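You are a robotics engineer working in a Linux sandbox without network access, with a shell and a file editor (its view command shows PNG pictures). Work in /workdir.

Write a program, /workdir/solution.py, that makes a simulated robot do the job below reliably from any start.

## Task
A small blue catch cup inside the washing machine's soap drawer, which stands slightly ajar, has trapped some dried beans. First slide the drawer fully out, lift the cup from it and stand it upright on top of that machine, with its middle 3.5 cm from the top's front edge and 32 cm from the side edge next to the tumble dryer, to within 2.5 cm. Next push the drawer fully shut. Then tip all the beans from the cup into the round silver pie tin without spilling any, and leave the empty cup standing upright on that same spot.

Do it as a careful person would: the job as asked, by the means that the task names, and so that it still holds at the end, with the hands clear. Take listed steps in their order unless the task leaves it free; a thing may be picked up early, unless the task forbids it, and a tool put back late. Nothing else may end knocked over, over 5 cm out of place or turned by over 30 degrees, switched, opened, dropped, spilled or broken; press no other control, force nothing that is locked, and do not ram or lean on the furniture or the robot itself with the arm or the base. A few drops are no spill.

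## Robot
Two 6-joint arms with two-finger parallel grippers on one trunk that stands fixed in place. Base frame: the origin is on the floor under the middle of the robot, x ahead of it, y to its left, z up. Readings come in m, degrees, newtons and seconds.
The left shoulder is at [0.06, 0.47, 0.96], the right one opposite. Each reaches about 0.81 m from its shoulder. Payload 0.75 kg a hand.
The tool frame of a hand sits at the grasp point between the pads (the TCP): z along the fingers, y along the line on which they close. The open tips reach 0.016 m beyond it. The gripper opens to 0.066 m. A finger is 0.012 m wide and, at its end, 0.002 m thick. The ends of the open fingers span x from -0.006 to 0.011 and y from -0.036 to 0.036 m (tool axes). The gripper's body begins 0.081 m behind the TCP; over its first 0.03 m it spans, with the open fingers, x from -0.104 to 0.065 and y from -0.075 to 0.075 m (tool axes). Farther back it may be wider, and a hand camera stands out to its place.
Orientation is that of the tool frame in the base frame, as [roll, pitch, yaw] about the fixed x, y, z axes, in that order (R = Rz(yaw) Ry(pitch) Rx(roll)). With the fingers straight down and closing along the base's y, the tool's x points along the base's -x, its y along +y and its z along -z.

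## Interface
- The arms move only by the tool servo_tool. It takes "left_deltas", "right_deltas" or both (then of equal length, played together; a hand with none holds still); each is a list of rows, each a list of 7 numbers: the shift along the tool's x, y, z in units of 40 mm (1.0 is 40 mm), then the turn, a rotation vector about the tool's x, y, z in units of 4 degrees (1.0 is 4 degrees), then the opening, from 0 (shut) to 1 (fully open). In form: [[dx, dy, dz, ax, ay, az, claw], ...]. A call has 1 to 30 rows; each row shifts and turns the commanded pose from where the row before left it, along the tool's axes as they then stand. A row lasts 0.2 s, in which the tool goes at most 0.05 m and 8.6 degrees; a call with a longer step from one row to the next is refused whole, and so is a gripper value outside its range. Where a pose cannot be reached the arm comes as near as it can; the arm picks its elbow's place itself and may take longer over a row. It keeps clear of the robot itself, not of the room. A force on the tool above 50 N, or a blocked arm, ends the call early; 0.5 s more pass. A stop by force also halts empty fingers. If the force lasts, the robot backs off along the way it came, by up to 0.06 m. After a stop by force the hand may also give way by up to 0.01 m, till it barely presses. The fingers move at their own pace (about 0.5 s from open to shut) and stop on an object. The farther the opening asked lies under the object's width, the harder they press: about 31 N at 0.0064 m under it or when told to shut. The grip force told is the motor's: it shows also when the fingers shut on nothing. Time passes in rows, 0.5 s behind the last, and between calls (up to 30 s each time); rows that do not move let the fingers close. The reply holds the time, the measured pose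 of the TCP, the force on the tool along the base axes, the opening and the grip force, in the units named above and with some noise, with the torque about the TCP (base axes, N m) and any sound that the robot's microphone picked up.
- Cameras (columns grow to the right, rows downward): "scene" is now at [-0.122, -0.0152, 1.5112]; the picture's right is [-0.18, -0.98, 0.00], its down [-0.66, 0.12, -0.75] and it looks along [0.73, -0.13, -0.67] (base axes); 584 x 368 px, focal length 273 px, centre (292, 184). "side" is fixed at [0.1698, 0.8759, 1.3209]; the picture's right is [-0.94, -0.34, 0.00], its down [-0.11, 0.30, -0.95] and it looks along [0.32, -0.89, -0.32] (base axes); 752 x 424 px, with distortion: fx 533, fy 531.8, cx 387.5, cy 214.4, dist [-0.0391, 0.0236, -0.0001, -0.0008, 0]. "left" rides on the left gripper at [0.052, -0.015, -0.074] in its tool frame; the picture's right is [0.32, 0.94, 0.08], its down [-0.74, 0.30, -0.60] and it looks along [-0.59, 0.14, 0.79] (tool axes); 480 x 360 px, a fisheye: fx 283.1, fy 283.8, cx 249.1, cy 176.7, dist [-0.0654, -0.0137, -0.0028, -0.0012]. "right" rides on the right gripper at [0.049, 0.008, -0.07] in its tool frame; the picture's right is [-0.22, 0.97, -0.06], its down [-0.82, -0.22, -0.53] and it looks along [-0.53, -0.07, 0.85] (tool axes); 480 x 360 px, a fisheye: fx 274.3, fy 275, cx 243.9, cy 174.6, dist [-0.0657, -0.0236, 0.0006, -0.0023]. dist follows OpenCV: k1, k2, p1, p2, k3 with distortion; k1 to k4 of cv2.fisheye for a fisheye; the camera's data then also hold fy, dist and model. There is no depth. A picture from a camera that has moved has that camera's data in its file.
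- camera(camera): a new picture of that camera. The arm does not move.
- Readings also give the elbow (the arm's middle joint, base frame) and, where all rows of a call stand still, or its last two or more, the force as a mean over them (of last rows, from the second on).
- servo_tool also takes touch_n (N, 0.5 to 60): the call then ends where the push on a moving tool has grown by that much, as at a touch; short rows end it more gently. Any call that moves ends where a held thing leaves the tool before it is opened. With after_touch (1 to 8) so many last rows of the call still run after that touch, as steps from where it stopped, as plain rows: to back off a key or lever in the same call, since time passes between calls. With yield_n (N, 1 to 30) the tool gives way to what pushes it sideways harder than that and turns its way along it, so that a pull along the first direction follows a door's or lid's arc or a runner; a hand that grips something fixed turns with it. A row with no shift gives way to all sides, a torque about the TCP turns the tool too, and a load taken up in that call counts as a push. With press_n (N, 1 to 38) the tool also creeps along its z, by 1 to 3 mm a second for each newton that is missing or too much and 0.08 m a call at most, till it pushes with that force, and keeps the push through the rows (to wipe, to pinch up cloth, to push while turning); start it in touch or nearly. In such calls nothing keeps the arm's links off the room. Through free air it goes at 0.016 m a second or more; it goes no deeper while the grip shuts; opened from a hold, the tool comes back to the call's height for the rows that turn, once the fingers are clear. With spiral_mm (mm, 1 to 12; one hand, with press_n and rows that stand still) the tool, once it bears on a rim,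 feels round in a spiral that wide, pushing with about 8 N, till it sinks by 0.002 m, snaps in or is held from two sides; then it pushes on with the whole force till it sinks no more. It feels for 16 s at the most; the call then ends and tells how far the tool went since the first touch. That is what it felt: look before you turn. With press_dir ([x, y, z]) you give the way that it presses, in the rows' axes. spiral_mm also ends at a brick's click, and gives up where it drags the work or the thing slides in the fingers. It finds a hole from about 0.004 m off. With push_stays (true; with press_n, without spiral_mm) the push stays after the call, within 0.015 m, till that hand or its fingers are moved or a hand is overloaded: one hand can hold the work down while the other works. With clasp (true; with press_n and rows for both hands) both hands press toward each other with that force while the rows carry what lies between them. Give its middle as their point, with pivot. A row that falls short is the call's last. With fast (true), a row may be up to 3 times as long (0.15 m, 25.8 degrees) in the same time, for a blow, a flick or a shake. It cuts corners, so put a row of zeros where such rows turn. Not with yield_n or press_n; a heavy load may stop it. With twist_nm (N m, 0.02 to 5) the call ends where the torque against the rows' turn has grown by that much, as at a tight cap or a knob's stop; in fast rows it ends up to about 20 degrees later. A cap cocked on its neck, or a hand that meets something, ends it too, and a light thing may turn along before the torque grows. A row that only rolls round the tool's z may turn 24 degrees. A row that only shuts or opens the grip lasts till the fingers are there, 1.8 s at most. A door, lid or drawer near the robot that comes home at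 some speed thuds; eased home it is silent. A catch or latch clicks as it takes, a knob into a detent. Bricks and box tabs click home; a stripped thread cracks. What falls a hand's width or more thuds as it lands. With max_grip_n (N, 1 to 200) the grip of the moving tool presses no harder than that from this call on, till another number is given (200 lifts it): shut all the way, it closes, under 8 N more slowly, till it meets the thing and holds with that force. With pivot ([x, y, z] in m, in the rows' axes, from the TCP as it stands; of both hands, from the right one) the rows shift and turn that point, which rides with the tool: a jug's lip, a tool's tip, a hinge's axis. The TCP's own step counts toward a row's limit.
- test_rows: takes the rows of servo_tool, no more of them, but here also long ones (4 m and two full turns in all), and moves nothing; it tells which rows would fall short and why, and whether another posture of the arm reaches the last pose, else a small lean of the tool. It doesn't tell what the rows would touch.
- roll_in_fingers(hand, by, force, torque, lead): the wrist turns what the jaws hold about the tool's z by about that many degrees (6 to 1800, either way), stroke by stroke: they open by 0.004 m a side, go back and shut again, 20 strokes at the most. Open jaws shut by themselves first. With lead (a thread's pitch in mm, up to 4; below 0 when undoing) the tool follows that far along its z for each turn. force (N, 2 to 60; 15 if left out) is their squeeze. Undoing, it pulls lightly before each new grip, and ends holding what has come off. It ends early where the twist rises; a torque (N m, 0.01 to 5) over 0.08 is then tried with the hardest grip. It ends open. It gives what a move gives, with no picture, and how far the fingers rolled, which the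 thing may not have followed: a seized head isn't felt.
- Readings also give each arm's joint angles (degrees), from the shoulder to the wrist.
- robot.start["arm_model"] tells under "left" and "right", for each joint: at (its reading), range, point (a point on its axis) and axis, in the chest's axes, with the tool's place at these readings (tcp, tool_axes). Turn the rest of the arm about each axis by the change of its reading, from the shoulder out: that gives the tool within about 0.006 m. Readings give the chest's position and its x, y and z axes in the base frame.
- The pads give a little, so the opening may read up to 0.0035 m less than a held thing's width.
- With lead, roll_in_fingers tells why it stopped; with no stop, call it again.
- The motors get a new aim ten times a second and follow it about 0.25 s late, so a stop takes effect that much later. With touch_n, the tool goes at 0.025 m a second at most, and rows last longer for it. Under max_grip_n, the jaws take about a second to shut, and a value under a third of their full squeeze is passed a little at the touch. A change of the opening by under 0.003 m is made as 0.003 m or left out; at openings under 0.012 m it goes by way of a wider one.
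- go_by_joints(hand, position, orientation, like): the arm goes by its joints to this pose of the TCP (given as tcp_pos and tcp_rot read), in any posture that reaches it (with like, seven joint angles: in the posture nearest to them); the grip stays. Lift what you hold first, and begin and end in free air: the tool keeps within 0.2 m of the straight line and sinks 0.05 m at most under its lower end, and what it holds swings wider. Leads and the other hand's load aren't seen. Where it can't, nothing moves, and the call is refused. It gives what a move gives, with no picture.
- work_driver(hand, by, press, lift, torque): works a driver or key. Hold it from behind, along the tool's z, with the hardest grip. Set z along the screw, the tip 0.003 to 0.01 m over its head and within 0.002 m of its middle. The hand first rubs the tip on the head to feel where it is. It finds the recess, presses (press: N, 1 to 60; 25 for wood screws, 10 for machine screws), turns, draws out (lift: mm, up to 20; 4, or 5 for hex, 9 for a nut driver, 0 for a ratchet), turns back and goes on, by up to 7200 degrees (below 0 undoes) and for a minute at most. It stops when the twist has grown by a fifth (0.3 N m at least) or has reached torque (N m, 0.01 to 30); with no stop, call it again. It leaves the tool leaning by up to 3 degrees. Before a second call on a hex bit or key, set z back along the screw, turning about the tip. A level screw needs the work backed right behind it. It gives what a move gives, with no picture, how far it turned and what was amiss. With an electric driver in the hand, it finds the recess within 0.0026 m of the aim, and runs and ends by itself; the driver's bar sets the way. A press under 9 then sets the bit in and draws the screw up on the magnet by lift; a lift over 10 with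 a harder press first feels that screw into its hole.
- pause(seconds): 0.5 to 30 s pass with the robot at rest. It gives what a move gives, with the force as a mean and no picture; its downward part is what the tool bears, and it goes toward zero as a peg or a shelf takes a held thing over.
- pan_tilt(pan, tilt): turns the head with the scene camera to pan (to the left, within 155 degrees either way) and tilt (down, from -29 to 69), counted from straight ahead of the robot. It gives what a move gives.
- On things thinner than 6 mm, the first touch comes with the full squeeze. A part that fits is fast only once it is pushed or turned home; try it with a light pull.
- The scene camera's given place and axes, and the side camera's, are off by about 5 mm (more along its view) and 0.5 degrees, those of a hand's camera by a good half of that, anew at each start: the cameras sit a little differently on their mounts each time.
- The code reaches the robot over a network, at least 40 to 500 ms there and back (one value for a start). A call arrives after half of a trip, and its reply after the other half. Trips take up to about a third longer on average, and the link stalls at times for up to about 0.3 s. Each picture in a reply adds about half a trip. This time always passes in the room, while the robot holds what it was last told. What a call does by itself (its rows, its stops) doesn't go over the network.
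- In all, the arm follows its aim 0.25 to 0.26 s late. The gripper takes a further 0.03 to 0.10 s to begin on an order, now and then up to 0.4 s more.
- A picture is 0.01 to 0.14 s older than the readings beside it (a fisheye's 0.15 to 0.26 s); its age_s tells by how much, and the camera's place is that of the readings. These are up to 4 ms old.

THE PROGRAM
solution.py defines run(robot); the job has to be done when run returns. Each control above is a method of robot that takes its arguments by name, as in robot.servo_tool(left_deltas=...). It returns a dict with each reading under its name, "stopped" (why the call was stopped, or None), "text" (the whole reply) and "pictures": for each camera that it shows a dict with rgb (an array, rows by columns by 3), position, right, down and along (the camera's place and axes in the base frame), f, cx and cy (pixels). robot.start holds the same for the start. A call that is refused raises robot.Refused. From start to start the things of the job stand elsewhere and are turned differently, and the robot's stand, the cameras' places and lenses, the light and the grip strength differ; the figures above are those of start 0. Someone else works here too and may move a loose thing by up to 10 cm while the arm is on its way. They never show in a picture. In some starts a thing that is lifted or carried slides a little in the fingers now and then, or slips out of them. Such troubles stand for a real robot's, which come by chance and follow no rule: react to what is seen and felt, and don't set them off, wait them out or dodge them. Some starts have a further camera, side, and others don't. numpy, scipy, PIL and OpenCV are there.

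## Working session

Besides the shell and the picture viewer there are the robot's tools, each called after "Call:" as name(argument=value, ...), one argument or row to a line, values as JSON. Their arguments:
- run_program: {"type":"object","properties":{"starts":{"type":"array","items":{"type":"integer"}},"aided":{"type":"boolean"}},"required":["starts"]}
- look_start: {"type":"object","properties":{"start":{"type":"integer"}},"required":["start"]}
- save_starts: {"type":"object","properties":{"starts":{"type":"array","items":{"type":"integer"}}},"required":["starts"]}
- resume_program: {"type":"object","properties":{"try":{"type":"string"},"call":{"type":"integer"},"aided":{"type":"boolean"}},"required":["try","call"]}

Start 0 reads:
t: 0.0
left_tcp_pos: [0.2841, 0.2123, 1.1481]
left_tcp_rot: [179.5, -0.4, 180.0]
left_wrist_force: [-0.7, 0.1, -1.3]
left_wrist_torque: [-0.02, -0.03, -0.03]
left_width: 0.0659
left_finger_force: 0.2
left_joint angles: [49.0, -0.5, 0.0, 73.6, 0.0, 107.6, 48.9]
left_elbow: [0.097, 0.4271, 1.261]
right_tcp_pos: [0.2826, -0.0679, 1.1473]
right_tcp_rot: [-179.3, -0.4, 180.0]
right_wrist_force: [1.5, 3.9, 4.2]
right_wrist_torque: [-0.13, 0.08, 0.04]
right_width: 0.0659
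right_finger_force: 0.1
right_joint angles: [61.0, 33.4, 0.0, 22.2, 0.1, 125.2, 61.0]
right_elbow: [0.164, -0.2822, 1.178]
chest position: [-0.0001, 0.0, 0.96]
chest axes: [[1.0, 0.0, 0.0], [0.0, 1.0, 0.0], [0.0, 0.0, 1.0]]
head pan, tilt: [-10.2, 41.8]
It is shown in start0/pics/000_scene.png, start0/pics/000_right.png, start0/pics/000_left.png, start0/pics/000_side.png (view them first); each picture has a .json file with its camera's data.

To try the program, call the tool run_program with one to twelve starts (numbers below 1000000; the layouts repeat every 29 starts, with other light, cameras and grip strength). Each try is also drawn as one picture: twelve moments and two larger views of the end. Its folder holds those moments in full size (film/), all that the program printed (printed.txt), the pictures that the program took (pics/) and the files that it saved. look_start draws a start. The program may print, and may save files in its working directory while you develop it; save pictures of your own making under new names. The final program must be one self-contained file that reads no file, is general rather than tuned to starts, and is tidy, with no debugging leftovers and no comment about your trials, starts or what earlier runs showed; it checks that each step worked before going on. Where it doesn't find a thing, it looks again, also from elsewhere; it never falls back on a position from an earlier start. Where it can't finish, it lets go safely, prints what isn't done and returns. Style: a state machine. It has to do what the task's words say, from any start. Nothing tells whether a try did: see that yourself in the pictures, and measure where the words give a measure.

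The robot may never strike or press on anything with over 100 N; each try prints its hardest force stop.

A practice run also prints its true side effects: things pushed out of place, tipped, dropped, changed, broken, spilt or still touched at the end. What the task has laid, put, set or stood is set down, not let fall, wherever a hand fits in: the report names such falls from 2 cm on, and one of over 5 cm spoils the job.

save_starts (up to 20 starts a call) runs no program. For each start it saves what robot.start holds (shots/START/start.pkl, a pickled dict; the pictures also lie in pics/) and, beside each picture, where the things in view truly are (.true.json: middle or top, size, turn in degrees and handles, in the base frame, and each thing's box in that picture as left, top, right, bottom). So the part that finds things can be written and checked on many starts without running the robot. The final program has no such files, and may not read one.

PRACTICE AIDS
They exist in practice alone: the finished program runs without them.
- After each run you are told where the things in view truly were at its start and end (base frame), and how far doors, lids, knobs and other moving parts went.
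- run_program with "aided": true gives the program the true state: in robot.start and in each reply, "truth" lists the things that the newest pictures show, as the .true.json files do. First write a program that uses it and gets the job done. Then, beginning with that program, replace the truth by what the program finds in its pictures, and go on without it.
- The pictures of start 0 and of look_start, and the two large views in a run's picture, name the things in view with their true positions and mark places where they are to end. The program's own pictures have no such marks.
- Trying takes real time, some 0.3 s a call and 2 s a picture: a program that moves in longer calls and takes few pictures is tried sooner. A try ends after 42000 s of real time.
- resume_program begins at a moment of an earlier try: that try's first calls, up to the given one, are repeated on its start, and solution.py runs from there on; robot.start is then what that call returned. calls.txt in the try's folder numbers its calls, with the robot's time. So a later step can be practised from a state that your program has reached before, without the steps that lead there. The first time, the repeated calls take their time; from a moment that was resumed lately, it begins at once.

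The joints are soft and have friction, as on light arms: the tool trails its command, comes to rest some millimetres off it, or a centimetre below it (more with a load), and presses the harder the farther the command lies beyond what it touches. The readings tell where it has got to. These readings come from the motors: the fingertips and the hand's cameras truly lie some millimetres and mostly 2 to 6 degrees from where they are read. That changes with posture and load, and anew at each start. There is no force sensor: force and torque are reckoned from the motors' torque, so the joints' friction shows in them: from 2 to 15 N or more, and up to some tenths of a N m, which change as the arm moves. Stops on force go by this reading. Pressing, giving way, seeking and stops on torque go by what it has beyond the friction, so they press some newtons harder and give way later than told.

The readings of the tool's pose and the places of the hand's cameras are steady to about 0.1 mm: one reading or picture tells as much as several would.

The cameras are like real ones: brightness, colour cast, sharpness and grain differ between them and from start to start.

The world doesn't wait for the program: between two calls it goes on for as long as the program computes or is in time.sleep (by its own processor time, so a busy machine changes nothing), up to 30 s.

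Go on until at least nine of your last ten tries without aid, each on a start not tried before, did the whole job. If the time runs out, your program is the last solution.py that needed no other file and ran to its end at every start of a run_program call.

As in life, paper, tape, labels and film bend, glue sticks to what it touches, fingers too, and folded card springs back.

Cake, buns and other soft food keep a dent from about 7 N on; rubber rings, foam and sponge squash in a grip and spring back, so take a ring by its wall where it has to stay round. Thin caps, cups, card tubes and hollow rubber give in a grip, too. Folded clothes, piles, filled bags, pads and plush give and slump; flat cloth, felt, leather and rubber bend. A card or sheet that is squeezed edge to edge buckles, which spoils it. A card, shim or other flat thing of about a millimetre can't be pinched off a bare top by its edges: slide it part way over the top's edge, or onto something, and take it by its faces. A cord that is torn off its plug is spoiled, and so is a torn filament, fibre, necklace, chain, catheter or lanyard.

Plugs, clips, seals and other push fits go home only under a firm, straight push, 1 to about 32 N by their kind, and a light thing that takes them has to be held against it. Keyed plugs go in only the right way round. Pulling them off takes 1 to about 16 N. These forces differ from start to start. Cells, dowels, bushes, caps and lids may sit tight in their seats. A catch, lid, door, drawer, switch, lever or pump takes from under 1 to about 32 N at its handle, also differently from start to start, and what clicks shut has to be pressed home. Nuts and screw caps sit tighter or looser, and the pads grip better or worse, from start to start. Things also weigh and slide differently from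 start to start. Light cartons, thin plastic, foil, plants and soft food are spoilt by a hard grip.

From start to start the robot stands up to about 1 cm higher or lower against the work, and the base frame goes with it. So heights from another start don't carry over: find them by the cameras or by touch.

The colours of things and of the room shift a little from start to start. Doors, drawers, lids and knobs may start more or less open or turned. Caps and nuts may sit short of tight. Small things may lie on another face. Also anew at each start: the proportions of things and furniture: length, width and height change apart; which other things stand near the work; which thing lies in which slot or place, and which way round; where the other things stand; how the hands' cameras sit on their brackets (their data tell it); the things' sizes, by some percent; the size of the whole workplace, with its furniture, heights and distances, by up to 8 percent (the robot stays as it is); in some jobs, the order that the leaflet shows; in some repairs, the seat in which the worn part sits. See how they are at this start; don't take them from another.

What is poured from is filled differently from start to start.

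```bash
cd /workdir && ls -laR . | head -50 && cat start0/pics/*.json; nproc; free -g; python3 -c "import cv2, scipy, numpy; print(cv2.__version__, scipy.__version__, numpy.__version__)"; python3 --version
```

```text
.:
total 16
drwxr-xr-x  4 agent agent 4096 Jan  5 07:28 .
drwxr-xr-x 22 root  root  4096 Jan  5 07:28 ..
drwxr-xr-x  2 agent agent 4096 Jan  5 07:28 pics
drwxr-xr-x  3 agent agent 4096 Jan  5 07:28 start0

./pics:
total 8
drwxr-xr-x 2 agent agent 4096 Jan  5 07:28 .
drwxr-xr-x 4 agent agent 4096 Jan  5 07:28 ..

./start0:
total 12
drwxr-xr-x 3 agent agent 4096 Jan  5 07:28 .
drwxr-xr-x 4 agent agent 4096 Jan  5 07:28 ..
drwxr-xr-x 2 agent agent 4096 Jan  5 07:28 pics

./start0/pics:
total 1204
drwxr-xr-x 2 agent agent   4096 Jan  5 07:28 .
drwxr-xr-x 3 agent agent   4096 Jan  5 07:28 ..
-rw-r--r-- 1 agent agent    276 Jan  1  1970 000_left.json
-rw-r--r-- 1 agent agent 243690 Jan  1  1970 000_left.png
-rw-r--r-- 1 agent agent    276 Jan  1  1970 000_right.json
-rw-r--r-- 1 agent agent 260689 Jan  1  1970 000_right.png
-rw-r--r-- 1 agent agent    200 Jan  1  1970 000_scene.json
-rw-r--r-- 1 agent agent 263890 Jan  1  1970 000_scene.png
-rw-r--r-- 1 agent agent    278 Jan  1  1970 000_side.json
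-rw-r--r-- 1 agent agent 433242 Jan  1  1970 000_side.png
{"position": [0.2334, 0.1963, 1.2226], "right": [-0.3243, 0.9436, -0.0655], "down": [0.743, 0.297, 0.5997], "along": [0.5854, 0.1459, -0.7975], "f": 283.1, "cx": 249.1, "cy": 176.7, "fy": 283.8, "dist": [-0.0654, -0.0137, -0.0028, -0.0012], "model": "fisheye", "age_s": 0.174}{"position": [0.2328, -0.0584, 1.2187], "right": [0.2235, 0.9736, 0.0471], "down": [0.825, -0.2147, 0.5228], "along": [0.5191, -0.0779, -0.8512], "f": 274.3, "cx": 243.9, "cy": 174.6, "fy": 275.0, "dist": [-0.0657, -0.0236, 0.0006, -0.0023], "model": "fisheye", "age_s": 0.23}{"position": [-0.122, -0.0152, 1.5112], "right": [-0.1766, -0.9843, 0.0], "down": [-0.6565, 0.1178, -0.7451], "along": [0.7334, -0.1316, -0.6669], "f": 273.2, "cx": 292.0, "cy": 184.0, "age_s": 0.027}{"position": [0.1698, 0.8759, 1.3209], "right": [-0.9393, -0.343, 0.0], "down": [-0.1113, 0.3048, -0.9459], "along": [0.3244, -0.8885, -0.3244], "f": 533.0, "cx": 387.5, "cy": 214.4, "fy": 531.8, "dist": [-0.0391, 0.0236, -0.0001, -0.0008, 0], "model": "radial", "age_s": 0.017}2
               total        used        free      shared  buff/cache   available
Mem:               3           0           3           0           0           3
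Swap:              0           0           0
4.12.0 1.16.1 2.3.5
Python 3.13.15
```

View /workdir/start0/pics/000_scene.png

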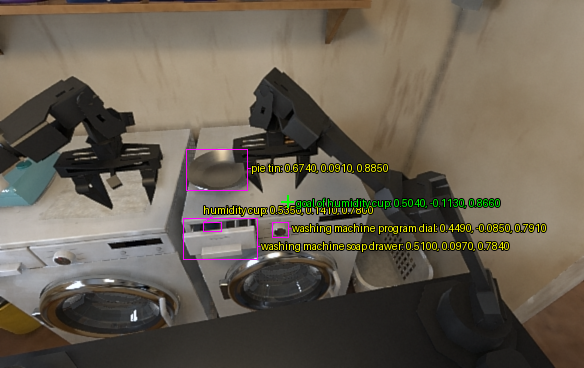

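View /workdir/start0/pics/000_right.png

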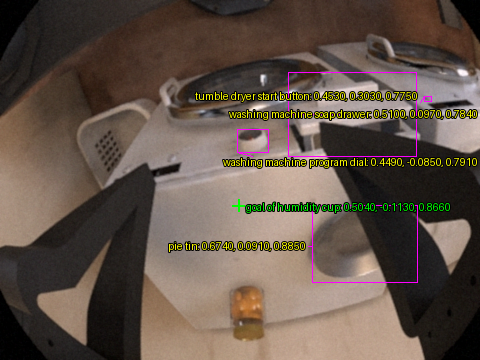

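View /workdir/start0/pics/000_left.png

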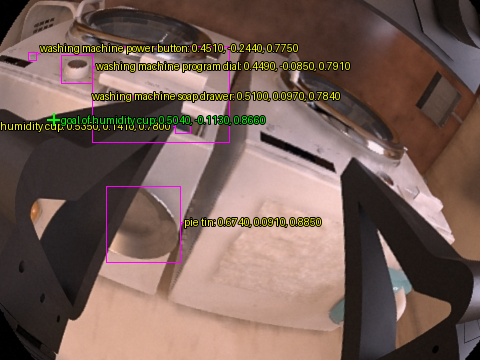

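View /workdir/start0/pics/000_side.png

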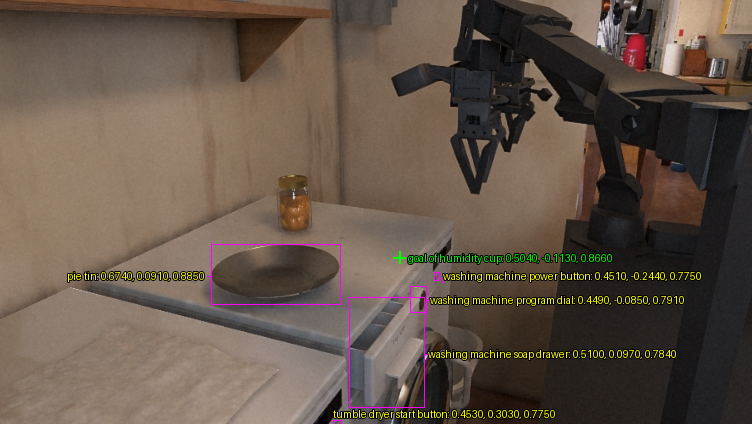

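Call:
save_starts(
  starts=[0,1,2,3,4,5,6,7,8,9,10,11,12,13,14,15,16,17,18,19],
)

```text
shots/0: start.pkl, pics/000_scene.true.json, pics/000_right.true.json, pics/000_left.true.json, pics/000_side.true.json
shots/1: start.pkl, pics/000_scene.true.json, pics/000_right.true.json, pics/000_left.true.json, pics/000_side.true.json
shots/2: start.pkl, pics/000_scene.true.json, pics/000_right.true.json, pics/000_left.true.json, pics/000_side.true.json
shots/3: start.pkl, pics/000_scene.true.json, pics/000_right.true.json, pics/000_left.true.json, pics/000_side.true.json
shots/4: start.pkl, pics/000_scene.true.json, pics/000_right.true.json, pics/000_left.true.json, pics/000_side.true.json
shots/5: start.pkl, pics/000_scene.true.json, pics/000_right.true.json, pics/000_left.true.json, pics/000_side.true.json
shots/6: start.pkl, pics/000_scene.true.json, pics/000_right.true.json, pics/000_left.true.json, pics/000_side.true.json
shots/7: start.pkl, pics/000_scene.true.json, pics/000_right.true.json, pics/000_left.true.json, pics/000_side.true.json
shots/8: start.pkl, pics/000_scene.true.json, pics/000_right.true.json, pics/000_left.true.json, pics/000_side.true.json
shots/9: start.pkl, pics/000_scene.true.json, pics/000_right.true.json, pics/000_left.true.json, pics/000_side.true.json
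shots/10: start.pkl, pics/000_scene.true.json, pics/000_right.true.json, pics/000_left.true.json, pics/000_side.true.json
shots/11: start.pkl, pics/000_scene.true.json, pics/000_right.true.json, pics/000_left.true.json, pics/000_side.true.json
shots/12: start.pkl, pics/000_scene.true.json, pics/000_right.true.json, pics/000_left.true.json, pics/000_side.true.json
shots/13: start.pkl, pics/000_scene.true.json, pics/000_right.true.json, pics/000_left.true.json, pics/000_side.true.json
shots/14: start.pkl, pics/000_scene.true.json, pics/000_right.true.json, pics/000_left.true.json, pics/000_side.true.json
shots/15: start.pkl, pics/000_scene.true.json, pics/000_right.true.json, pics/000_left.true.json, pics/000_side.true.json
shots/16: start.pkl, pics/000_scene.true.json, pics/000_right.true.json, pics/000_left.true.json, pics/000_side.true.json
shots/17: start.pkl, pics/000_scene.true.json, pics/000_right.true.json, pics/000_left.true.json, pics/000_side.true.json
shots/18: start.pkl, pics/000_scene.true.json, pics/000_right.true.json, pics/000_left.true.json, pics/000_side.true.json
shots/19: start.pkl, pics/000_scene.true.json, pics/000_right.true.json, pics/000_left.true.json, pics/000_side.true.json
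```

```bash
cd /workdir && ls shots shots/0 shots/0/pics && cat shots/0/pics/000_scene.true.json && python3 -c "
import pickle
s=pickle.load(open('shots/0/start.pkl','rb'))
for k,v in s.items():
    if k=='pictures':
        for c,p in v.items(): print(c,{a:(b if a!='rgb' else b.shape) for a,b in p.items()})
    else: print(k,v)
"
```

```text
shots:
0
1
10
11
12
13
14
15
16
17
18
19
2
3
4
5
6
7
8
9

shots/0:
pics
start.pkl

shots/0/pics:
000_left.json
000_left.png
000_left.true.json
000_right.json
000_right.png
000_right.true.json
000_scene.json
000_scene.png
000_scene.true.json
000_side.json
000_side.png
000_side.true.json
{"time_s": 0.0, "things": [{"name": "washing machine soap drawer", "centre": [0.51, 0.097, 0.784], "handles": [[0.403, 0.106, 0.765]], "moves": "slides", "axis": [-1.0, 0.04, 0.0], "now": 0.0408, "shut_open": [0.0, 0.204], "box": [183, 218, 257, 259]}, {"name": "humidity cup", "centre": [0.535, 0.141, 0.78], "size": [0.057, 0.054, 0.051], "yaw": 178.0, "tilt": 0, "foot_top_z": [0.755, 0.806], "box": [203, 222, 221, 231]}, {"name": "washing machine top", "top": [0.744, -0.103, 0.866], "size": [0.592, 0.541], "yaw": -92.0}, {"name": "pie tin", "centre": [0.674, 0.091, 0.885], "size": [0.235, 0.235, 0.038], "yaw": 115.0, "tilt": 0, "foot_top_z": [0.866, 0.904], "box": [186, 149, 247, 190]}, {"name": "washing machine program dial", "centre": [0.449, -0.085, 0.791], "handles": [[0.447, -0.085, 0.791]], "moves": "turns", "axis": [1.0, -0.04, 0.0], "pivot": [0.46, -0.086, 0.791], "now": -0.0, "shut_open": [0.0, 315.0], "box": [272, 222, 288, 237]}, {"name": "tumble dryer start button", "centre": [0.453, 0.303, 0.775], "handles": [[0.452, 0.303, 0.775]], "moves": "slides", "axis": [1.0, -0.04, 0.0], "now": -0.0, "shut_open": [0.0, 0.002]}, {"name": "washing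 machine power button", "centre": [0.451, -0.244, 0.775], "handles": [[0.449, -0.244, 0.775]], "moves": "slides", "axis": [1.0, -0.04, 0.0], "now": -0.0, "shut_open": [0.0, 0.002]}]}stopped None
text t: 0.0
left_tcp_pos: [0.2841, 0.2123, 1.1481]
left_tcp_rot: [179.5, -0.4, 180.0]
left_wrist_force: [-0.7, 0.1, -1.3]
left_wrist_torque: [-0.02, -0.03, -0.03]
left_width: 0.0659
left_finger_force: 0.2
left_joint angles: [49.0, -0.5, 0.0, 73.6, 0.0, 107.6, 48.9]
left_elbow: [0.097, 0.4271, 1.261]
right_tcp_pos: [0.2826, -0.0679, 1.1473]
right_tcp_rot: [-179.3, -0.4, 180.0]
right_wrist_force: [1.5, 3.9, 4.2]
right_wrist_torque: [-0.13, 0.08, 0.04]
right_width: 0.0659
right_finger_force: 0.1
right_joint angles: [61.0, 33.4, 0.0, 22.2, 0.1, 125.2, 61.0]
right_elbow: [0.164, -0.2822, 1.178]
chest position: [-0.0001, 0.0, 0.96]
chest axes: [[1.0, 0.0, 0.0], [0.0, 1.0, 0.0], [0.0, 0.0, 1.0]]
head pan, tilt: [-10.2, 41.8]
t 0.0
left_tcp_pos [0.2841, 0.2123, 1.1481]
left_tcp_rot [179.5, -0.4, 180.0]
left_wrist_force [-0.7, 0.1, -1.3]
left_wrist_torque [-0.02, -0.03, -0.03]
left_width 0.0659
left_finger_force 0.2
left_joint angles [49.0, -0.5, 0.0, 73.6, 0.0, 107.6, 48.9]
left_elbow [0.097, 0.4271, 1.261]
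right_tcp_pos [0.2826, -0.0679, 1.1473]
right_tcp_rot [-179.3, -0.4, 180.0]
right_wrist_force [1.5, 3.9, 4.2]
right_wrist_torque [-0.13, 0.08, 0.04]
right_width 0.0659
right_finger_force 0.1
right_joint angles [61.0, 33.4, 0.0, 22.2, 0.1, 125.2, 61.0]
right_elbow [0.164, -0.2822, 1.178]
chest position [-0.0001, 0.0, 0.96]
chest axes [[1.0, 0.0, 0.0], [0.0, 1.0, 0.0], [0.0, 0.0, 1.0]]
head pan, tilt [-10.2, 41.8]
scene {'position': array([-0.122 , -0.0152,  1.5112]), 'right': array([-0.1766, -0.9843,  0.    ]), 'down': array([-0.6565,  0.1178, -0.7451]), 'along': array([ 0.7334, -0.1316, -0.6669]), 'f': 273.2, 'cx': 292.0, 'cy': 184.0, 'age_s': 0.027, 'rgb': (368, 584, 3)}
right {'position': array([ 0.2328, -0.0584,  1.2187]), 'right': array([0.2235, 0.9736, 0.0471]), 'down': array([ 0.825 , -0.2147,  0.5228]), 'along': array([ 0.5191, -0.0779, -0.8512]), 'f': 274.3, 'cx': 243.9, 'cy': 174.6, 'fy': 275.0, 'dist': array([-0.0657, -0.0236,  0.0006, -0.0023]), 'model': 'fisheye', 'age_s': 0.23, 'rgb': (360, 480, 3)}
left {'position': array([0.2334, 0.1963, 1.2226]), 'right': array([-0.3243,  0.9436, -0.0655]), 'down': array([0.743 , 0.297 , 0.5997]), 'along': array([ 0.5854,  0.1459, -0.7975]), 'f': 283.1, 'cx': 249.1, 'cy': 176.7, 'fy': 283.8, 'dist': array([-0.0654, -0.0137, -0.0028, -0.0012]), 'model': 'fisheye', 'age_s': 0.174, 'rgb': (360, 480, 3)}
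side {'position': array([0.1698, 0.8759, 1.3209]), 'right': array([-0.9393, -0.343 ,  0.    ]), 'down': array([-0.1113,  0.3048, -0.9459]), 'along': array([ 0.3244, -0.8885, -0.3244]), 'f': 533.0, 'cx': 387.5, 'cy': 214.4, 'fy': 531.8, 'dist': array([-0.0391,  0.0236, -0.0001, -0.0008,  0.    ]), 'model': 'radial', 'age_s': 0.017, 'rgb': (424, 752, 3)}
arm_model {'left': {'at': [49.0, -0.55, 0.0, 73.59, -0.04, 107.6, 48.91], 'range': [[-175.0, 175.0], [-104.0, 70.0], [0.0, 0.0], [2.0, 178.0], [-175.0, 175.0], [-105.0, 126.0], [-175.0, 175.0]], 'point': [[0.06, 0.47, -0.0481], [0.06, 0.47, 0.0], [0.06, 0.47, 0.0], [0.0972, 0.4272, 0.3006], [0.2227, 0.2828, 0.3589], [0.2854, 0.2106, 0.388], [0.2847, 0.2116, 0.2833]], 'axis': [[0.0, 0.0, -1.0], [0.7547, 0.656, 0.0], [0.0, 0.0, 0.0], [0.7547, 0.656, 0.0], [-0.6275, 0.7219, -0.2916], [0.7546, 0.6562, 0.0007], [0.0069, -0.009, 0.9999]], 'slides': [False, False, False, False, False, False, False], 'tcp': [0.2841, 0.2124, 0.1883], 'tool_axes': [[-1.0, 0.0006, 0.0061], [0.0007, 1.0, 0.009], [-0.0061, 0.009, -0.9999]]}, 'right': {'at': [61.02, 33.38, 0.0, 22.23, 0.05, 125.16, 60.97], 'range': [[-175.0, 175.0], [-104.0, 70.0], [0.0, 0.0], [2.0, 178.0], [-175.0, 175.0], [-105.0, 126.0], [-175.0, 175.0]], 'point': [[0.06, -0.47, -0.048], [0.06, -0.47, 0.0], [0.06, -0.47, 0.0], [0.164, -0.2821, 0.2178], [0.244, -0.1377, 0.3307], [0.284, -0.0655, 0.3872], [0.2832, -0.0667, 0.2825]], 'axis': [[0.0, 0.0, 1.0], [-0.8748, 0.4844, 0.0], [0.0, 0.0, 0.0], [-0.8748, 0.4844, 0.0], [0.3998, 0.7219, 0.5648], [-0.8751, 0.484, 0.0008], [-0.0072, -0.0114, -0.9999]], 'slides': [False, False, False, False, False, False, False], 'tcp': [0.2826, -0.0678, 0.1875], 'tool_axes': [[-1.0, -0.0006, 0.0064], [-0.0007, 0.9999, -0.0113], [-0.0064, -0.0114, -0.9999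]]}}
```

Call:
save_starts(
  starts=[20,21,22,23,24,25,26,27,28,29,30,31,32,33,34,35,36,37,38,39],
)

```text
shots/20: start.pkl, pics/000_scene.true.json, pics/000_right.true.json, pics/000_left.true.json, pics/000_side.true.json
shots/21: start.pkl, pics/000_scene.true.json, pics/000_right.true.json, pics/000_left.true.json, pics/000_side.true.json
shots/22: start.pkl, pics/000_scene.true.json, pics/000_right.true.json, pics/000_left.true.json, pics/000_side.true.json
shots/23: start.pkl, pics/000_scene.true.json, pics/000_right.true.json, pics/000_left.true.json, pics/000_side.true.json
shots/24: start.pkl, pics/000_scene.true.json, pics/000_right.true.json, pics/000_left.true.json, pics/000_side.true.json
shots/25: start.pkl, pics/000_scene.true.json, pics/000_right.true.json, pics/000_left.true.json, pics/000_side.true.json
shots/26: start.pkl, pics/000_scene.true.json, pics/000_right.true.json, pics/000_left.true.json, pics/000_side.true.json
shots/27: start.pkl, pics/000_scene.true.json, pics/000_right.true.json, pics/000_left.true.json, pics/000_side.true.json
shots/28: start.pkl, pics/000_scene.true.json, pics/000_right.true.json, pics/000_left.true.json, pics/000_side.true.json
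shots/29: start.pkl, pics/000_scene.true.json, pics/000_right.true.json, pics/000_left.true.json, pics/000_side.true.json
shots/30: start.pkl, pics/000_scene.true.json, pics/000_right.true.json, pics/000_left.true.json, pics/000_side.true.json
shots/31: start.pkl, pics/000_scene.true.json, pics/000_right.true.json, pics/000_left.true.json, pics/000_side.true.json
shots/32: start.pkl, pics/000_scene.true.json, pics/000_right.true.json, pics/000_left.true.json, pics/000_side.true.json
shots/33: start.pkl, pics/000_scene.true.json, pics/000_right.true.json, pics/000_left.true.json, pics/000_side.true.json
shots/34: start.pkl, pics/000_scene.true.json, pics/000_right.true.json, pics/000_left.true.json, pics/000_side.true.json
shots/35: start.pkl, pics/000_scene.true.json, pics/000_right.true.json, pics/000_left.true.json, pics/000_side.true.json
shots/36: start.pkl, pics/000_scene.true.json, pics/000_right.true.json, pics/000_left.true.json, pics/000_side.true.json
shots/37: start.pkl, pics/000_scene.true.json, pics/000_right.true.json, pics/000_left.true.json, pics/000_side.true.json
shots/38: start.pkl, pics/000_scene.true.json, pics/000_right.true.json, pics/000_left.true.json, pics/000_side.true.json
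shots/39: start.pkl, pics/000_scene.true.json, pics/000_right.true.json, pics/000_left.true.json, pics/000_side.true.json
```

```bash
cd /workdir && cat > summ.py <<'E'
import json,glob,pickle,numpy as np,sys
for s in sorted(int(x.split('/')[1]) for x in glob.glob('shots/*')):
    T={}
    for f in glob.glob(f'shots/{s}/pics/*.true.json'):
        for t in json.load(open(f))['things']: T[t['name']]=t
    st=pickle.load(open(f'shots/{s}/start.pkl','rb'))
    d=T.get('washing machine soap drawer');c=T.get('humidity cup');top=T.get('washing machine top');tin=T.get('pie tin')
    print(s,'side' in st['pictures'],'L',st['left_tcp_pos'],'R',st['right_tcp_pos'],st['head pan, tilt'])
    print('   drawer',d['centre'],d['handles'],d['axis'],d['now'],d['shut_open'])
    if c: print('   cup',c['centre'],c['size'],c['yaw'],c['foot_top_z'])
    print('   top',top['top'],top['size'],top['yaw'],'tin',tin and (tin['centre'],tin['size']), [k for k in T if k not in ('washing machine soap drawer','humidity cup','washing machine top','pie tin','washing machine program dial','tumble dryer start button','washing machine power button')])
E
python3 summ.py
```

```text
0 True L [0.2841, 0.2123, 1.1481] R [0.2826, -0.0679, 1.1473] [-10.2, 41.8]
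   drawer [0.51, 0.097, 0.784] [[0.403, 0.106, 0.765]] [-1.0, 0.04, 0.0] 0.0408 [0.0, 0.204]
   cup [0.535, 0.141, 0.78] [0.057, 0.054, 0.051] 178.0 [0.755, 0.806]
   top [0.744, -0.103, 0.866] [0.592, 0.541] -92.0 tin ([0.674, 0.091, 0.885], [0.235, 0.235, 0.038]) []
1 True L [0.296, 0.2967, 1.1478] R [0.3003, -0.4701, 1.1572] [2.4, 49.4]
   drawer [0.529, 0.142, 0.782] [[0.422, 0.153, 0.763]] [-1.0, 0.07, 0.0] 0.0409 [0.0, 0.204]
   cup [0.555, 0.185, 0.779] [0.057, 0.055, 0.051] 176.0 [0.753, 0.804]
   top [0.758, -0.064, 0.864] [0.593, 0.542] -94.0 tin ([0.684, 0.144, 0.883], [0.235, 0.235, 0.038]) ['washing machine start button']
2 True L [0.3617, 0.3677, 1.1432] R [0.3005, -0.47, 1.1576] [-10.0, 52.6]
   drawer [0.5, 0.198, 0.778] [[0.393, 0.203, 0.759]] [-1.0, 0.01, 0.0] 0.0408 [0.0, 0.204]
   cup [0.524, 0.242, 0.775] [0.057, 0.054, 0.051] 179.0 [0.749, 0.8]
   top [0.741, 0.006, 0.86] [0.591, 0.54] -91.0 tin ([0.695, 0.17, 0.879], [0.234, 0.234, 0.038]) ['tumble dryer power button']
3 True L [0.2985, 0.1919, 1.1506] R [0.2673, -0.1137, 1.1156] [-2.4, 42.3]
   drawer [0.499, 0.057, 0.757] [[0.396, 0.054, 0.739]] [-1.0, -0.07, 0.0] 0.0391 [0.0, 0.196]
   cup [0.518, 0.102, 0.754] [0.055, 0.052, 0.049] -176.0 [0.729, 0.778]
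   top [0.744, -0.107, 0.836] [0.567, 0.518] -86.0 tin ([0.614, 0.079, 0.854], [0.225, 0.225, 0.037]) ['tumble dryer power button']
4 True L [0.2951, 0.1969, 1.1088] R [0.2736, -0.0968, 1.1073] [-3.5, 45.8]
   drawer [0.484, 0.048, 0.75] [[0.382, 0.064, 0.732]] [-0.99, 0.12, 0.0] 0.039 [0.0, 0.195]
   cup [0.511, 0.087, 0.746] [0.055, 0.052, 0.049] 173.0 [0.722, 0.771]
   top [0.692, -0.16, 0.828] [0.566, 0.517] -97.0 tin ([0.539, 0.053, 0.846], [0.224, 0.224, 0.037]) ['tumble dryer power button']
5 True L [0.304, 0.1832, 1.1261] R [0.2791, -0.0801, 1.1258] [0.8, 41.3]
   drawer [0.5, 0.073, 0.765] [[0.395, 0.07, 0.747]] [-1.0, -0.07, 0.0] 0.04 [0.0, 0.2]
   cup [0.519, 0.119, 0.762] [0.056, 0.053, 0.05] -176.0 [0.737, 0.787]
   top [0.751, -0.094, 0.846] [0.58, 0.53] -86.0 tin ([0.55, 0.078, 0.864], [0.23, 0.23, 0.037]) ['tumble dryer power button']
6 True L [0.3123, 0.1677, 1.118] R [0.2853, -0.0535, 1.1171] [2.0, 53.3]
   drawer [0.559, 0.098, 0.759] [[0.456, 0.093, 0.741]] [-1.0, -0.09, 0.0] 0.0392 [0.0, 0.196]
   cup [0.577, 0.143, 0.755] [0.055, 0.052, 0.049] -175.0 [0.731, 0.78]
   top [0.807, -0.062, 0.837] [0.568, 0.519] -85.0 tin ([0.653, 0.099, 0.856], [0.225, 0.225, 0.037]) []
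7 True L [0.2801, 0.0778, 1.1375] R [0.2623, -0.1236, 1.1373] [-7.2, 46.8]
   drawer [0.525, -0.046, 0.776] [[0.42, -0.032, 0.758]] [-1.0, 0.1, 0.0] 0.04 [0.0, 0.2]
   cup [0.552, -0.005, 0.773] [0.056, 0.053, 0.05] 174.0 [0.747, 0.798]
   top [0.744, -0.254, 0.856] [0.58, 0.53] -96.0 tin ([0.684, -0.071, 0.875], [0.23, 0.23, 0.037]) []
8 True L [0.2734, 0.0963, 1.124] R [0.2889, -0.206, 1.1248] [8.2, 40.0]
   drawer [0.564, -0.07, 0.763] [[0.46, -0.057, 0.745]] [-1.0, 0.08, 0.0] 0.04 [0.0, 0.2]
   cup [0.591, -0.028, 0.76] [0.056, 0.053, 0.05] 175.0 [0.735, 0.785]
   top [0.787, -0.273, 0.844] [0.58, 0.53] -95.0 tin ([0.625, -0.047, 0.862], [0.23, 0.23, 0.037]) []
9 True L [0.3081, 0.1762, 1.1366] R [0.2793, -0.0807, 1.1351] [-20.3, 50.6]
   drawer [0.5, 0.091, 0.775] [[0.395, 0.086, 0.756]] [-1.0, -0.09, 0.0] 0.04 [0.0, 0.2]
   cup [0.519, 0.137, 0.771] [0.056, 0.053, 0.05] -175.0 [0.746, 0.796]
   top [0.753, -0.074, 0.855] [0.58, 0.53] -85.0 tin ([0.668, 0.089, 0.874], [0.23, 0.23, 0.037]) ['tumble dryer power button']
10 True L [0.2718, 0.1032, 1.106] R [0.3368, -0.249, 1.1065] [-3.1, 54.5]
   drawer [0.496, -0.05, 0.748] [[0.395, -0.036, 0.73]] [-1.0, 0.1, 0.0] 0.0391 [0.0, 0.195]
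   cup [0.523, -0.009, 0.744] [0.055, 0.052, 0.049] 175.0 [0.72, 0.769]
   top [0.711, -0.252, 0.826] [0.567, 0.518] -95.0 tin ([0.643, -0.073, 0.845], [0.225, 0.225, 0.037]) ['washing machine start button', 'tumble dryer power button']
11 True L [0.2951, 0.1966, 1.1284] R [0.2778, -0.0853, 1.1269] [-2.6, 44.8]
   drawer [0.514, 0.053, 0.766] [[0.409, 0.062, 0.748]] [-1.0, 0.04, 0.0] 0.04 [0.0, 0.2]
   cup [0.539, 0.096, 0.763] [0.056, 0.053, 0.05] 178.0 [0.738, 0.788]
   top [0.744, -0.142, 0.847] [0.58, 0.53] -92.0 tin ([0.578, 0.042, 0.865], [0.23, 0.23, 0.037]) ['tumble dryer power button']
12 True L [0.274, 0.0976, 1.1195] R [0.2605, -0.1265, 1.1199] [-11.4, 52.7]
   drawer [0.518, -0.012, 0.76] [[0.415, 0.002, 0.742]] [-1.0, 0.1, 0.0] 0.0394 [0.0, 0.197]
   cup [0.544, 0.028, 0.757] [0.055, 0.053, 0.049] 174.0 [0.732, 0.782]
   top [0.733, -0.217, 0.84] [0.571, 0.522] -96.0 tin ([0.66, -0.051, 0.858], [0.227, 0.227, 0.037]) ['drink bottle cap']
13 True L [0.2686, 0.1106, 1.1314] R [0.2779, -0.0844, 1.1322] [-21.0, 50.5]
   drawer [0.534, 0.052, 0.771] [[0.429, 0.046, 0.752]] [-0.99, -0.1, 0.0] 0.04 [0.0, 0.2]
   cup [0.552, 0.099, 0.767] [0.056, 0.053, 0.05] -174.0 [0.742, 0.792]
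   top [0.789, -0.108, 0.851] [0.58, 0.53] -84.0 tin ([0.607, 0.039, 0.87], [0.23, 0.23, 0.037]) []
14 True L [0.2954, 0.1968, 1.1517] R [0.283, -0.0657, 1.1231] [5.7, 49.8]
   drawer [0.537, 0.103, 0.764] [[0.434, 0.102, 0.746]] [-1.0, -0.05, 0.0] 0.0393 [0.0, 0.196]
   cup [0.557, 0.147, 0.761] [0.055, 0.052, 0.049] -177.0 [0.736, 0.785]
   top [0.78, -0.067, 0.843] [0.57, 0.521] -87.0 tin ([0.668, 0.101, 0.862], [0.226, 0.226, 0.037]) []
15 True L [0.281, 0.2167, 1.1469] R [0.3002, -0.4699, 1.1575] [-3.2, 47.1]
   drawer [0.479, 0.123, 0.783] [[0.372, 0.124, 0.764]] [-1.0, -0.03, 0.0] 0.0406 [0.0, 0.203]
   cup [0.501, 0.168, 0.78] [0.057, 0.054, 0.051] -178.0 [0.754, 0.805]
   top [0.725, -0.059, 0.865] [0.589, 0.538] -88.0 tin ([0.687, 0.083, 0.884], [0.234, 0.234, 0.038]) ['wash room light switch', 'washing machine start button']
16 True L [0.2638, 0.1226, 1.1212] R [0.2739, -0.0955, 1.1209] [-13.5, 43.2]
   drawer [0.568, 0.065, 0.762] [[0.466, 0.08, 0.744]] [-0.99, 0.1, 0.0] 0.0391 [0.0, 0.196]
   cup [0.595, 0.105, 0.759] [0.055, 0.052, 0.049] 174.0 [0.734, 0.783]
   top [0.781, -0.14, 0.841] [0.568, 0.519] -96.0 tin ([0.639, 0.076, 0.859], [0.225, 0.225, 0.037]) []
17 True L [0.2627, 0.1246, 1.1182] R [0.2811, -0.0743, 1.1167] [6.3, 40.5]
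   drawer [0.502, 0.056, 0.759] [[0.399, 0.067, 0.741]] [-1.0, 0.06, 0.0] 0.0392 [0.0, 0.196]
   cup [0.527, 0.098, 0.756] [0.055, 0.052, 0.049] 176.0 [0.731, 0.78]
   top [0.722, -0.14, 0.838] [0.568, 0.519] -94.0 tin ([0.639, 0.032, 0.856], [0.225, 0.225, 0.037]) []
18 True L [0.3005, 0.1882, 1.1744] R [0.2827, -0.0673, 1.1486] [-2.9, 45.4]
   drawer [0.516, 0.043, 0.786] [[0.409, 0.054, 0.767]] [-1.0, 0.06, 0.0] 0.0408 [0.0, 0.204]
   cup [0.542, 0.086, 0.782] [0.057, 0.054, 0.051] 176.0 [0.757, 0.808]
   top [0.745, -0.161, 0.868] [0.591, 0.54] -94.0 tin ([0.613, 0.019, 0.887], [0.234, 0.234, 0.038]) []
19 True L [0.2799, 0.0785, 1.1535] R [0.2599, -0.1295, 1.1534] [-23.6, 54.9]
   drawer [0.506, 0.007, 0.789] [[0.398, 0.009, 0.77]] [-1.0, -0.03, 0.0] 0.0409 [0.0, 0.205]
   cup [0.528, 0.052, 0.786] [0.057, 0.055, 0.051] -179.0 [0.76, 0.811]
   top [0.754, -0.177, 0.872] [0.593, 0.542] -89.0 tin ([0.585, -0.004, 0.891], [0.235, 0.235, 0.038]) []
20 True L [0.2642, 0.1204, 1.1192] R [0.2753, -0.0908, 1.1189] [-11.7, 46.7]
   drawer [0.536, 0.045, 0.761] [[0.433, 0.041, 0.742]] [-1.0, -0.08, 0.0] 0.0391 [0.0, 0.195]
   cup [0.554, 0.09, 0.757] [0.055, 0.052, 0.049] -175.0 [0.733, 0.782]
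   top [0.783, -0.116, 0.839] [0.567, 0.518] -85.0 tin ([0.662, 0.05, 0.857], [0.225, 0.225, 0.037]) []
21 True L [0.3005, 0.4701, 1.1577] R [0.2594, -0.1303, 1.1518] [-30.2, 54.2]
   drawer [0.495, -0.047, 0.788] [[0.388, -0.036, 0.769]] [-1.0, 0.06, 0.0] 0.0407 [0.0, 0.203]
   cup [0.521, -0.003, 0.785] [0.057, 0.054, 0.051] 177.0 [0.759, 0.81]
   top [0.725, -0.25, 0.87] [0.59, 0.539] -93.0 tin ([0.56, -0.07, 0.889], [0.234, 0.234, 0.038]) ['tumble dryer program dial']
22 True L [0.2813, 0.2157, 1.1395] R [0.2794, -0.0792, 1.139] [-7.7, 52.4]
   drawer [0.479, 0.094, 0.778] [[0.374, 0.099, 0.759]] [-1.0, 0.01, 0.0] 0.04 [0.0, 0.2]
   cup [0.502, 0.137, 0.774] [0.056, 0.053, 0.05] 180.0 [0.749, 0.799]
   top [0.715, -0.094, 0.858] [0.58, 0.53] -90.0 tin ([0.568, 0.097, 0.877], [0.23, 0.23, 0.037]) ['tumble dryer power button']
23 True L [0.2783, 0.0823, 1.1272] R [0.3101, -0.1716, 1.1567] [-12.3, 50.2]
   drawer [0.522, -0.07, 0.766] [[0.418, -0.057, 0.748]] [-1.0, 0.09, 0.0] 0.04 [0.0, 0.2]
   cup [0.549, -0.029, 0.763] [0.056, 0.053, 0.05] 175.0 [0.738, 0.788]
   top [0.743, -0.276, 0.847] [0.58, 0.53] -95.0 tin ([0.671, -0.116, 0.866], [0.23, 0.23, 0.037]) ['tumble dryer power button']
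24 True L [0.2594, 0.1309, 1.1388] R [0.3107, -0.1704, 1.138] [-23.8, 47.9]
   drawer [0.495, 0.008, 0.777] [[0.39, 0.019, 0.758]] [-1.0, 0.06, 0.0] 0.04 [0.0, 0.2]
   cup [0.521, 0.051, 0.773] [0.056, 0.053, 0.05] 177.0 [0.748, 0.798]
   top [0.722, -0.191, 0.857] [0.58, 0.53] -93.0 tin ([0.569, -0.012, 0.876], [0.23, 0.23, 0.037]) ['preserving jar']
25 True L [0.27, 0.1071, 1.1375] R [0.2754, -0.092, 1.137] [-7.8, 53.0]
   drawer [0.51, 0.016, 0.776] [[0.406, 0.03, 0.758]] [-1.0, 0.09, 0.0] 0.04 [0.0, 0.2]
   cup [0.537, 0.058, 0.773] [0.056, 0.053, 0.05] 175.0 [0.748, 0.798]
   top [0.73, -0.19, 0.857] [0.58, 0.53] -95.0 tin ([0.578, 0.032, 0.876], [0.23, 0.23, 0.037]) []
26 True L [0.2836, 0.0638, 1.1034] R [0.2978, -0.1924, 1.1499] [-17.3, 49.5]
   drawer [0.495, -0.069, 0.746] [[0.394, -0.053, 0.728]] [-0.99, 0.12, 0.0] 0.0392 [0.0, 0.196]
   cup [0.523, -0.029, 0.742] [0.055, 0.052, 0.049] 173.0 [0.718, 0.767]
   top [0.706, -0.277, 0.825] [0.568, 0.519] -97.0 tin ([0.646, -0.121, 0.843], [0.225, 0.225, 0.037]) ['preserving jar']
27 True L [0.2842, 0.0608, 1.1355] R [0.2647, -0.119, 1.1362] [-10.6, 33.8]
   drawer [0.587, -0.092, 0.775] [[0.515, -0.015, 0.756]] [-0.71, 0.7, 0.0] 0.04 [0.0, 0.2]
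   cup [0.634, -0.077, 0.771] [0.056, 0.053, 0.05] 136.0 [0.746, 0.796]
   top [0.627, -0.391, 0.855] [0.58, 0.53] -134.0 tin ([0.698, -0.264, 0.874], [0.23, 0.23, 0.037]) []
28 True L [0.2697, 0.1067, 1.1366] R [0.2595, -0.1303, 1.1371] [-15.9, 53.8]
   drawer [0.512, 0.008, 0.776] [[0.408, 0.022, 0.758]] [-1.0, 0.09, 0.0] 0.04 [0.0, 0.2]
   cup [0.539, 0.05, 0.773] [0.056, 0.053, 0.05] 175.0 [0.747, 0.798]
   top [0.732, -0.198, 0.856] [0.58, 0.53] -95.0 tin ([0.6, 0.015, 0.875], [0.23, 0.23, 0.037]) []
29 True L [0.2823, 0.2148, 1.1485] R [0.2811, -0.0732, 1.1478] [1.0, 52.0]
   drawer [0.51, 0.097, 0.784] [[0.403, 0.106, 0.765]] [-1.0, 0.04, 0.0] 0.0408 [0.0, 0.204]
   cup [0.535, 0.14, 0.78] [0.057, 0.054, 0.051] 178.0 [0.755, 0.806]
   top [0.744, -0.103, 0.866] [0.592, 0.541] -92.0 tin ([0.674, 0.091, 0.885], [0.235, 0.235, 0.038]) []
30 True L [0.2727, 0.2274, 1.1475] R [0.3001, -0.4701, 1.1574] [-0.1, 45.5]
   drawer [0.529, 0.142, 0.782] [[0.422, 0.153, 0.763]] [-1.0, 0.07, 0.0] 0.0409 [0.0, 0.204]
   cup [0.555, 0.185, 0.779] [0.057, 0.055, 0.051] 176.0 [0.753, 0.804]
   top [0.758, -0.064, 0.864] [0.593, 0.542] -94.0 tin ([0.684, 0.144, 0.883], [0.235, 0.235, 0.038]) ['washing machine start button']
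31 True L [0.3499, 0.4239, 1.1431] R [0.3005, -0.4698, 1.1575] [-6.3, 49.1]
   drawer [0.5, 0.198, 0.778] [[0.393, 0.203, 0.759]] [-1.0, 0.01, 0.0] 0.0408 [0.0, 0.204]
   cup [0.524, 0.242, 0.775] [0.057, 0.054, 0.051] 179.0 [0.749, 0.8]
   top [0.741, 0.006, 0.86] [0.591, 0.54] -91.0 tin ([0.695, 0.17, 0.879], [0.234, 0.234, 0.038]) ['tumble dryer program dial']
32 True L [0.2603, 0.1291, 1.1161] R [0.276, -0.0921, 1.1402] [-10.4, 48.6]
   drawer [0.499, 0.058, 0.757] [[0.396, 0.055, 0.739]] [-1.0, -0.07, 0.0] 0.0391 [0.0, 0.196]
   cup [0.518, 0.102, 0.754] [0.055, 0.052, 0.049] -176.0 [0.729, 0.778]
   top [0.744, -0.106, 0.836] [0.567, 0.518] -86.0 tin ([0.614, 0.079, 0.854], [0.225, 0.225, 0.037]) []
33 True L [0.315, 0.1631, 1.1084] R [0.2824, -0.0651, 1.1069] [-15.0, 59.0]
   drawer [0.484, 0.048, 0.75] [[0.382, 0.064, 0.732]] [-0.99, 0.12, 0.0] 0.039 [0.0, 0.195]
   cup [0.511, 0.087, 0.746] [0.055, 0.052, 0.049] 173.0 [0.722, 0.771]
   top [0.692, -0.16, 0.828] [0.566, 0.517] -97.0 tin ([0.539, 0.053, 0.846], [0.224, 0.224, 0.037]) ['tumble dryer power button']
34 True L [0.2627, 0.1242, 1.126] R [0.2834, -0.0633, 1.1258] [5.4, 58.4]
   drawer [0.5, 0.073, 0.765] [[0.395, 0.07, 0.747]] [-1.0, -0.07, 0.0] 0.04 [0.0, 0.2]
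   cup [0.519, 0.119, 0.762] [0.056, 0.053, 0.05] -176.0 [0.737, 0.787]
   top [0.751, -0.094, 0.846] [0.58, 0.53] -86.0 tin ([0.55, 0.078, 0.864], [0.23, 0.23, 0.037]) []
35 True L [0.3109, 0.1698, 1.1181] R [0.2802, -0.0758, 1.1175] [-18.5, 51.7]
   drawer [0.559, 0.098, 0.759] [[0.456, 0.093, 0.741]] [-1.0, -0.09, 0.0] 0.0392 [0.0, 0.196]
   cup [0.577, 0.143, 0.755] [0.055, 0.052, 0.049] -175.0 [0.731, 0.78]
   top [0.807, -0.062, 0.837] [0.568, 0.519] -85.0 tin ([0.653, 0.099, 0.856], [0.225, 0.225, 0.037]) []
36 True L [0.2819, 0.0705, 1.1376] R [0.2909, -0.2019, 1.1379] [-12.8, 41.0]
   drawer [0.525, -0.046, 0.776] [[0.42, -0.032, 0.758]] [-1.0, 0.1, 0.0] 0.04 [0.0, 0.2]
   cup [0.552, -0.005, 0.773] [0.056, 0.053, 0.05] 174.0 [0.747, 0.798]
   top [0.744, -0.254, 0.856] [0.58, 0.53] -96.0 tin ([0.684, -0.071, 0.875], [0.23, 0.23, 0.037]) []
37 True L [0.2772, 0.0851, 1.1235] R [0.2977, -0.1927, 1.1245] [5.7, 44.5]
   drawer [0.564, -0.07, 0.763] [[0.46, -0.057, 0.745]] [-1.0, 0.08, 0.0] 0.04 [0.0, 0.2]
   cup [0.591, -0.028, 0.76] [0.056, 0.053, 0.05] 175.0 [0.735, 0.785]
   top [0.787, -0.273, 0.844] [0.58, 0.53] -95.0 tin ([0.625, -0.047, 0.862], [0.23, 0.23, 0.037]) []
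38 True L [0.2606, 0.1296, 1.1599] R [0.28, -0.0784, 1.1353] [-12.4, 48.6]
   drawer [0.5, 0.091, 0.775] [[0.395, 0.086, 0.756]] [-1.0, -0.09, 0.0] 0.04 [0.0, 0.2]
   cup [0.519, 0.137, 0.771] [0.056, 0.053, 0.05] -175.0 [0.746, 0.796]
   top [0.753, -0.074, 0.855] [0.58, 0.53] -85.0 tin ([0.668, 0.089, 0.874], [0.23, 0.23, 0.037]) []
39 True L [0.2858, 0.0536, 1.1051] R [0.3032, -0.1844, 1.1314] [-14.4, 53.4]
   drawer [0.496, -0.05, 0.748] [[0.395, -0.036, 0.73]] [-1.0, 0.1, 0.0] 0.0391 [0.0, 0.195]
   cup [0.523, -0.009, 0.744] [0.055, 0.052, 0.049] 175.0 [0.72, 0.769]
   top [0.711, -0.252, 0.826] [0.567, 0.518] -95.0 tin ([0.643, -0.073, 0.845], [0.225, 0.225, 0.037]) []
```

```bash
cd /workdir && mkdir -p v && cat > mont.py <<'E'
import sys,cv2,numpy as np
def mont(files,out,cols,scale=1.0,labels=None):
    ims=[]
    for i,f in enumerate(files):
        im=cv2.imread(f) if isinstance(f,str) else f.copy()
        if scale!=1: im=cv2.resize(im,None,fx=scale,fy=scale,interpolation=cv2.INTER_AREA if scale<1 else cv2.INTER_CUBIC)
        if labels: cv2.putText(im,str(labels[i]),(5,18),0,0.6,(0,255,255),2)
        ims.append(im)
    h=max(i.shape[0] for i in ims);w=max(i.shape[1] for i in ims)
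    rows=(len(ims)+cols-1)//cols
    M=np.zeros((rows*h,cols*w,3),np.uint8)
    for i,im in enumerate(ims):
        M[i//cols*h:i//cols*h+im.shape[0],i%cols*w:i%cols*w+im.shape[1]]=im
    cv2.imwrite(out,M)
if __name__=='__main__':
    mont(sys.argv[4:],sys.argv[1],int(sys.argv[2]),float(sys.argv[3]),[f.split('/')[1]+'/'+f.split('/')[-1][:-4] for f in sys.argv[4:]])
E
python3 mont.py v/a.png 3 1 $(for i in 0 1 2 3 4 5 6 7 8 9 10 11; do echo shots/$i/pics/000_scene.png; done)
python3 mont.py v/b.png 3 1 $(for i in 12 13 15 18 19 21 22 23 24 25 26 27; do echo shots/$i/pics/000_scene.png; done)
```

```text
(no output)
```

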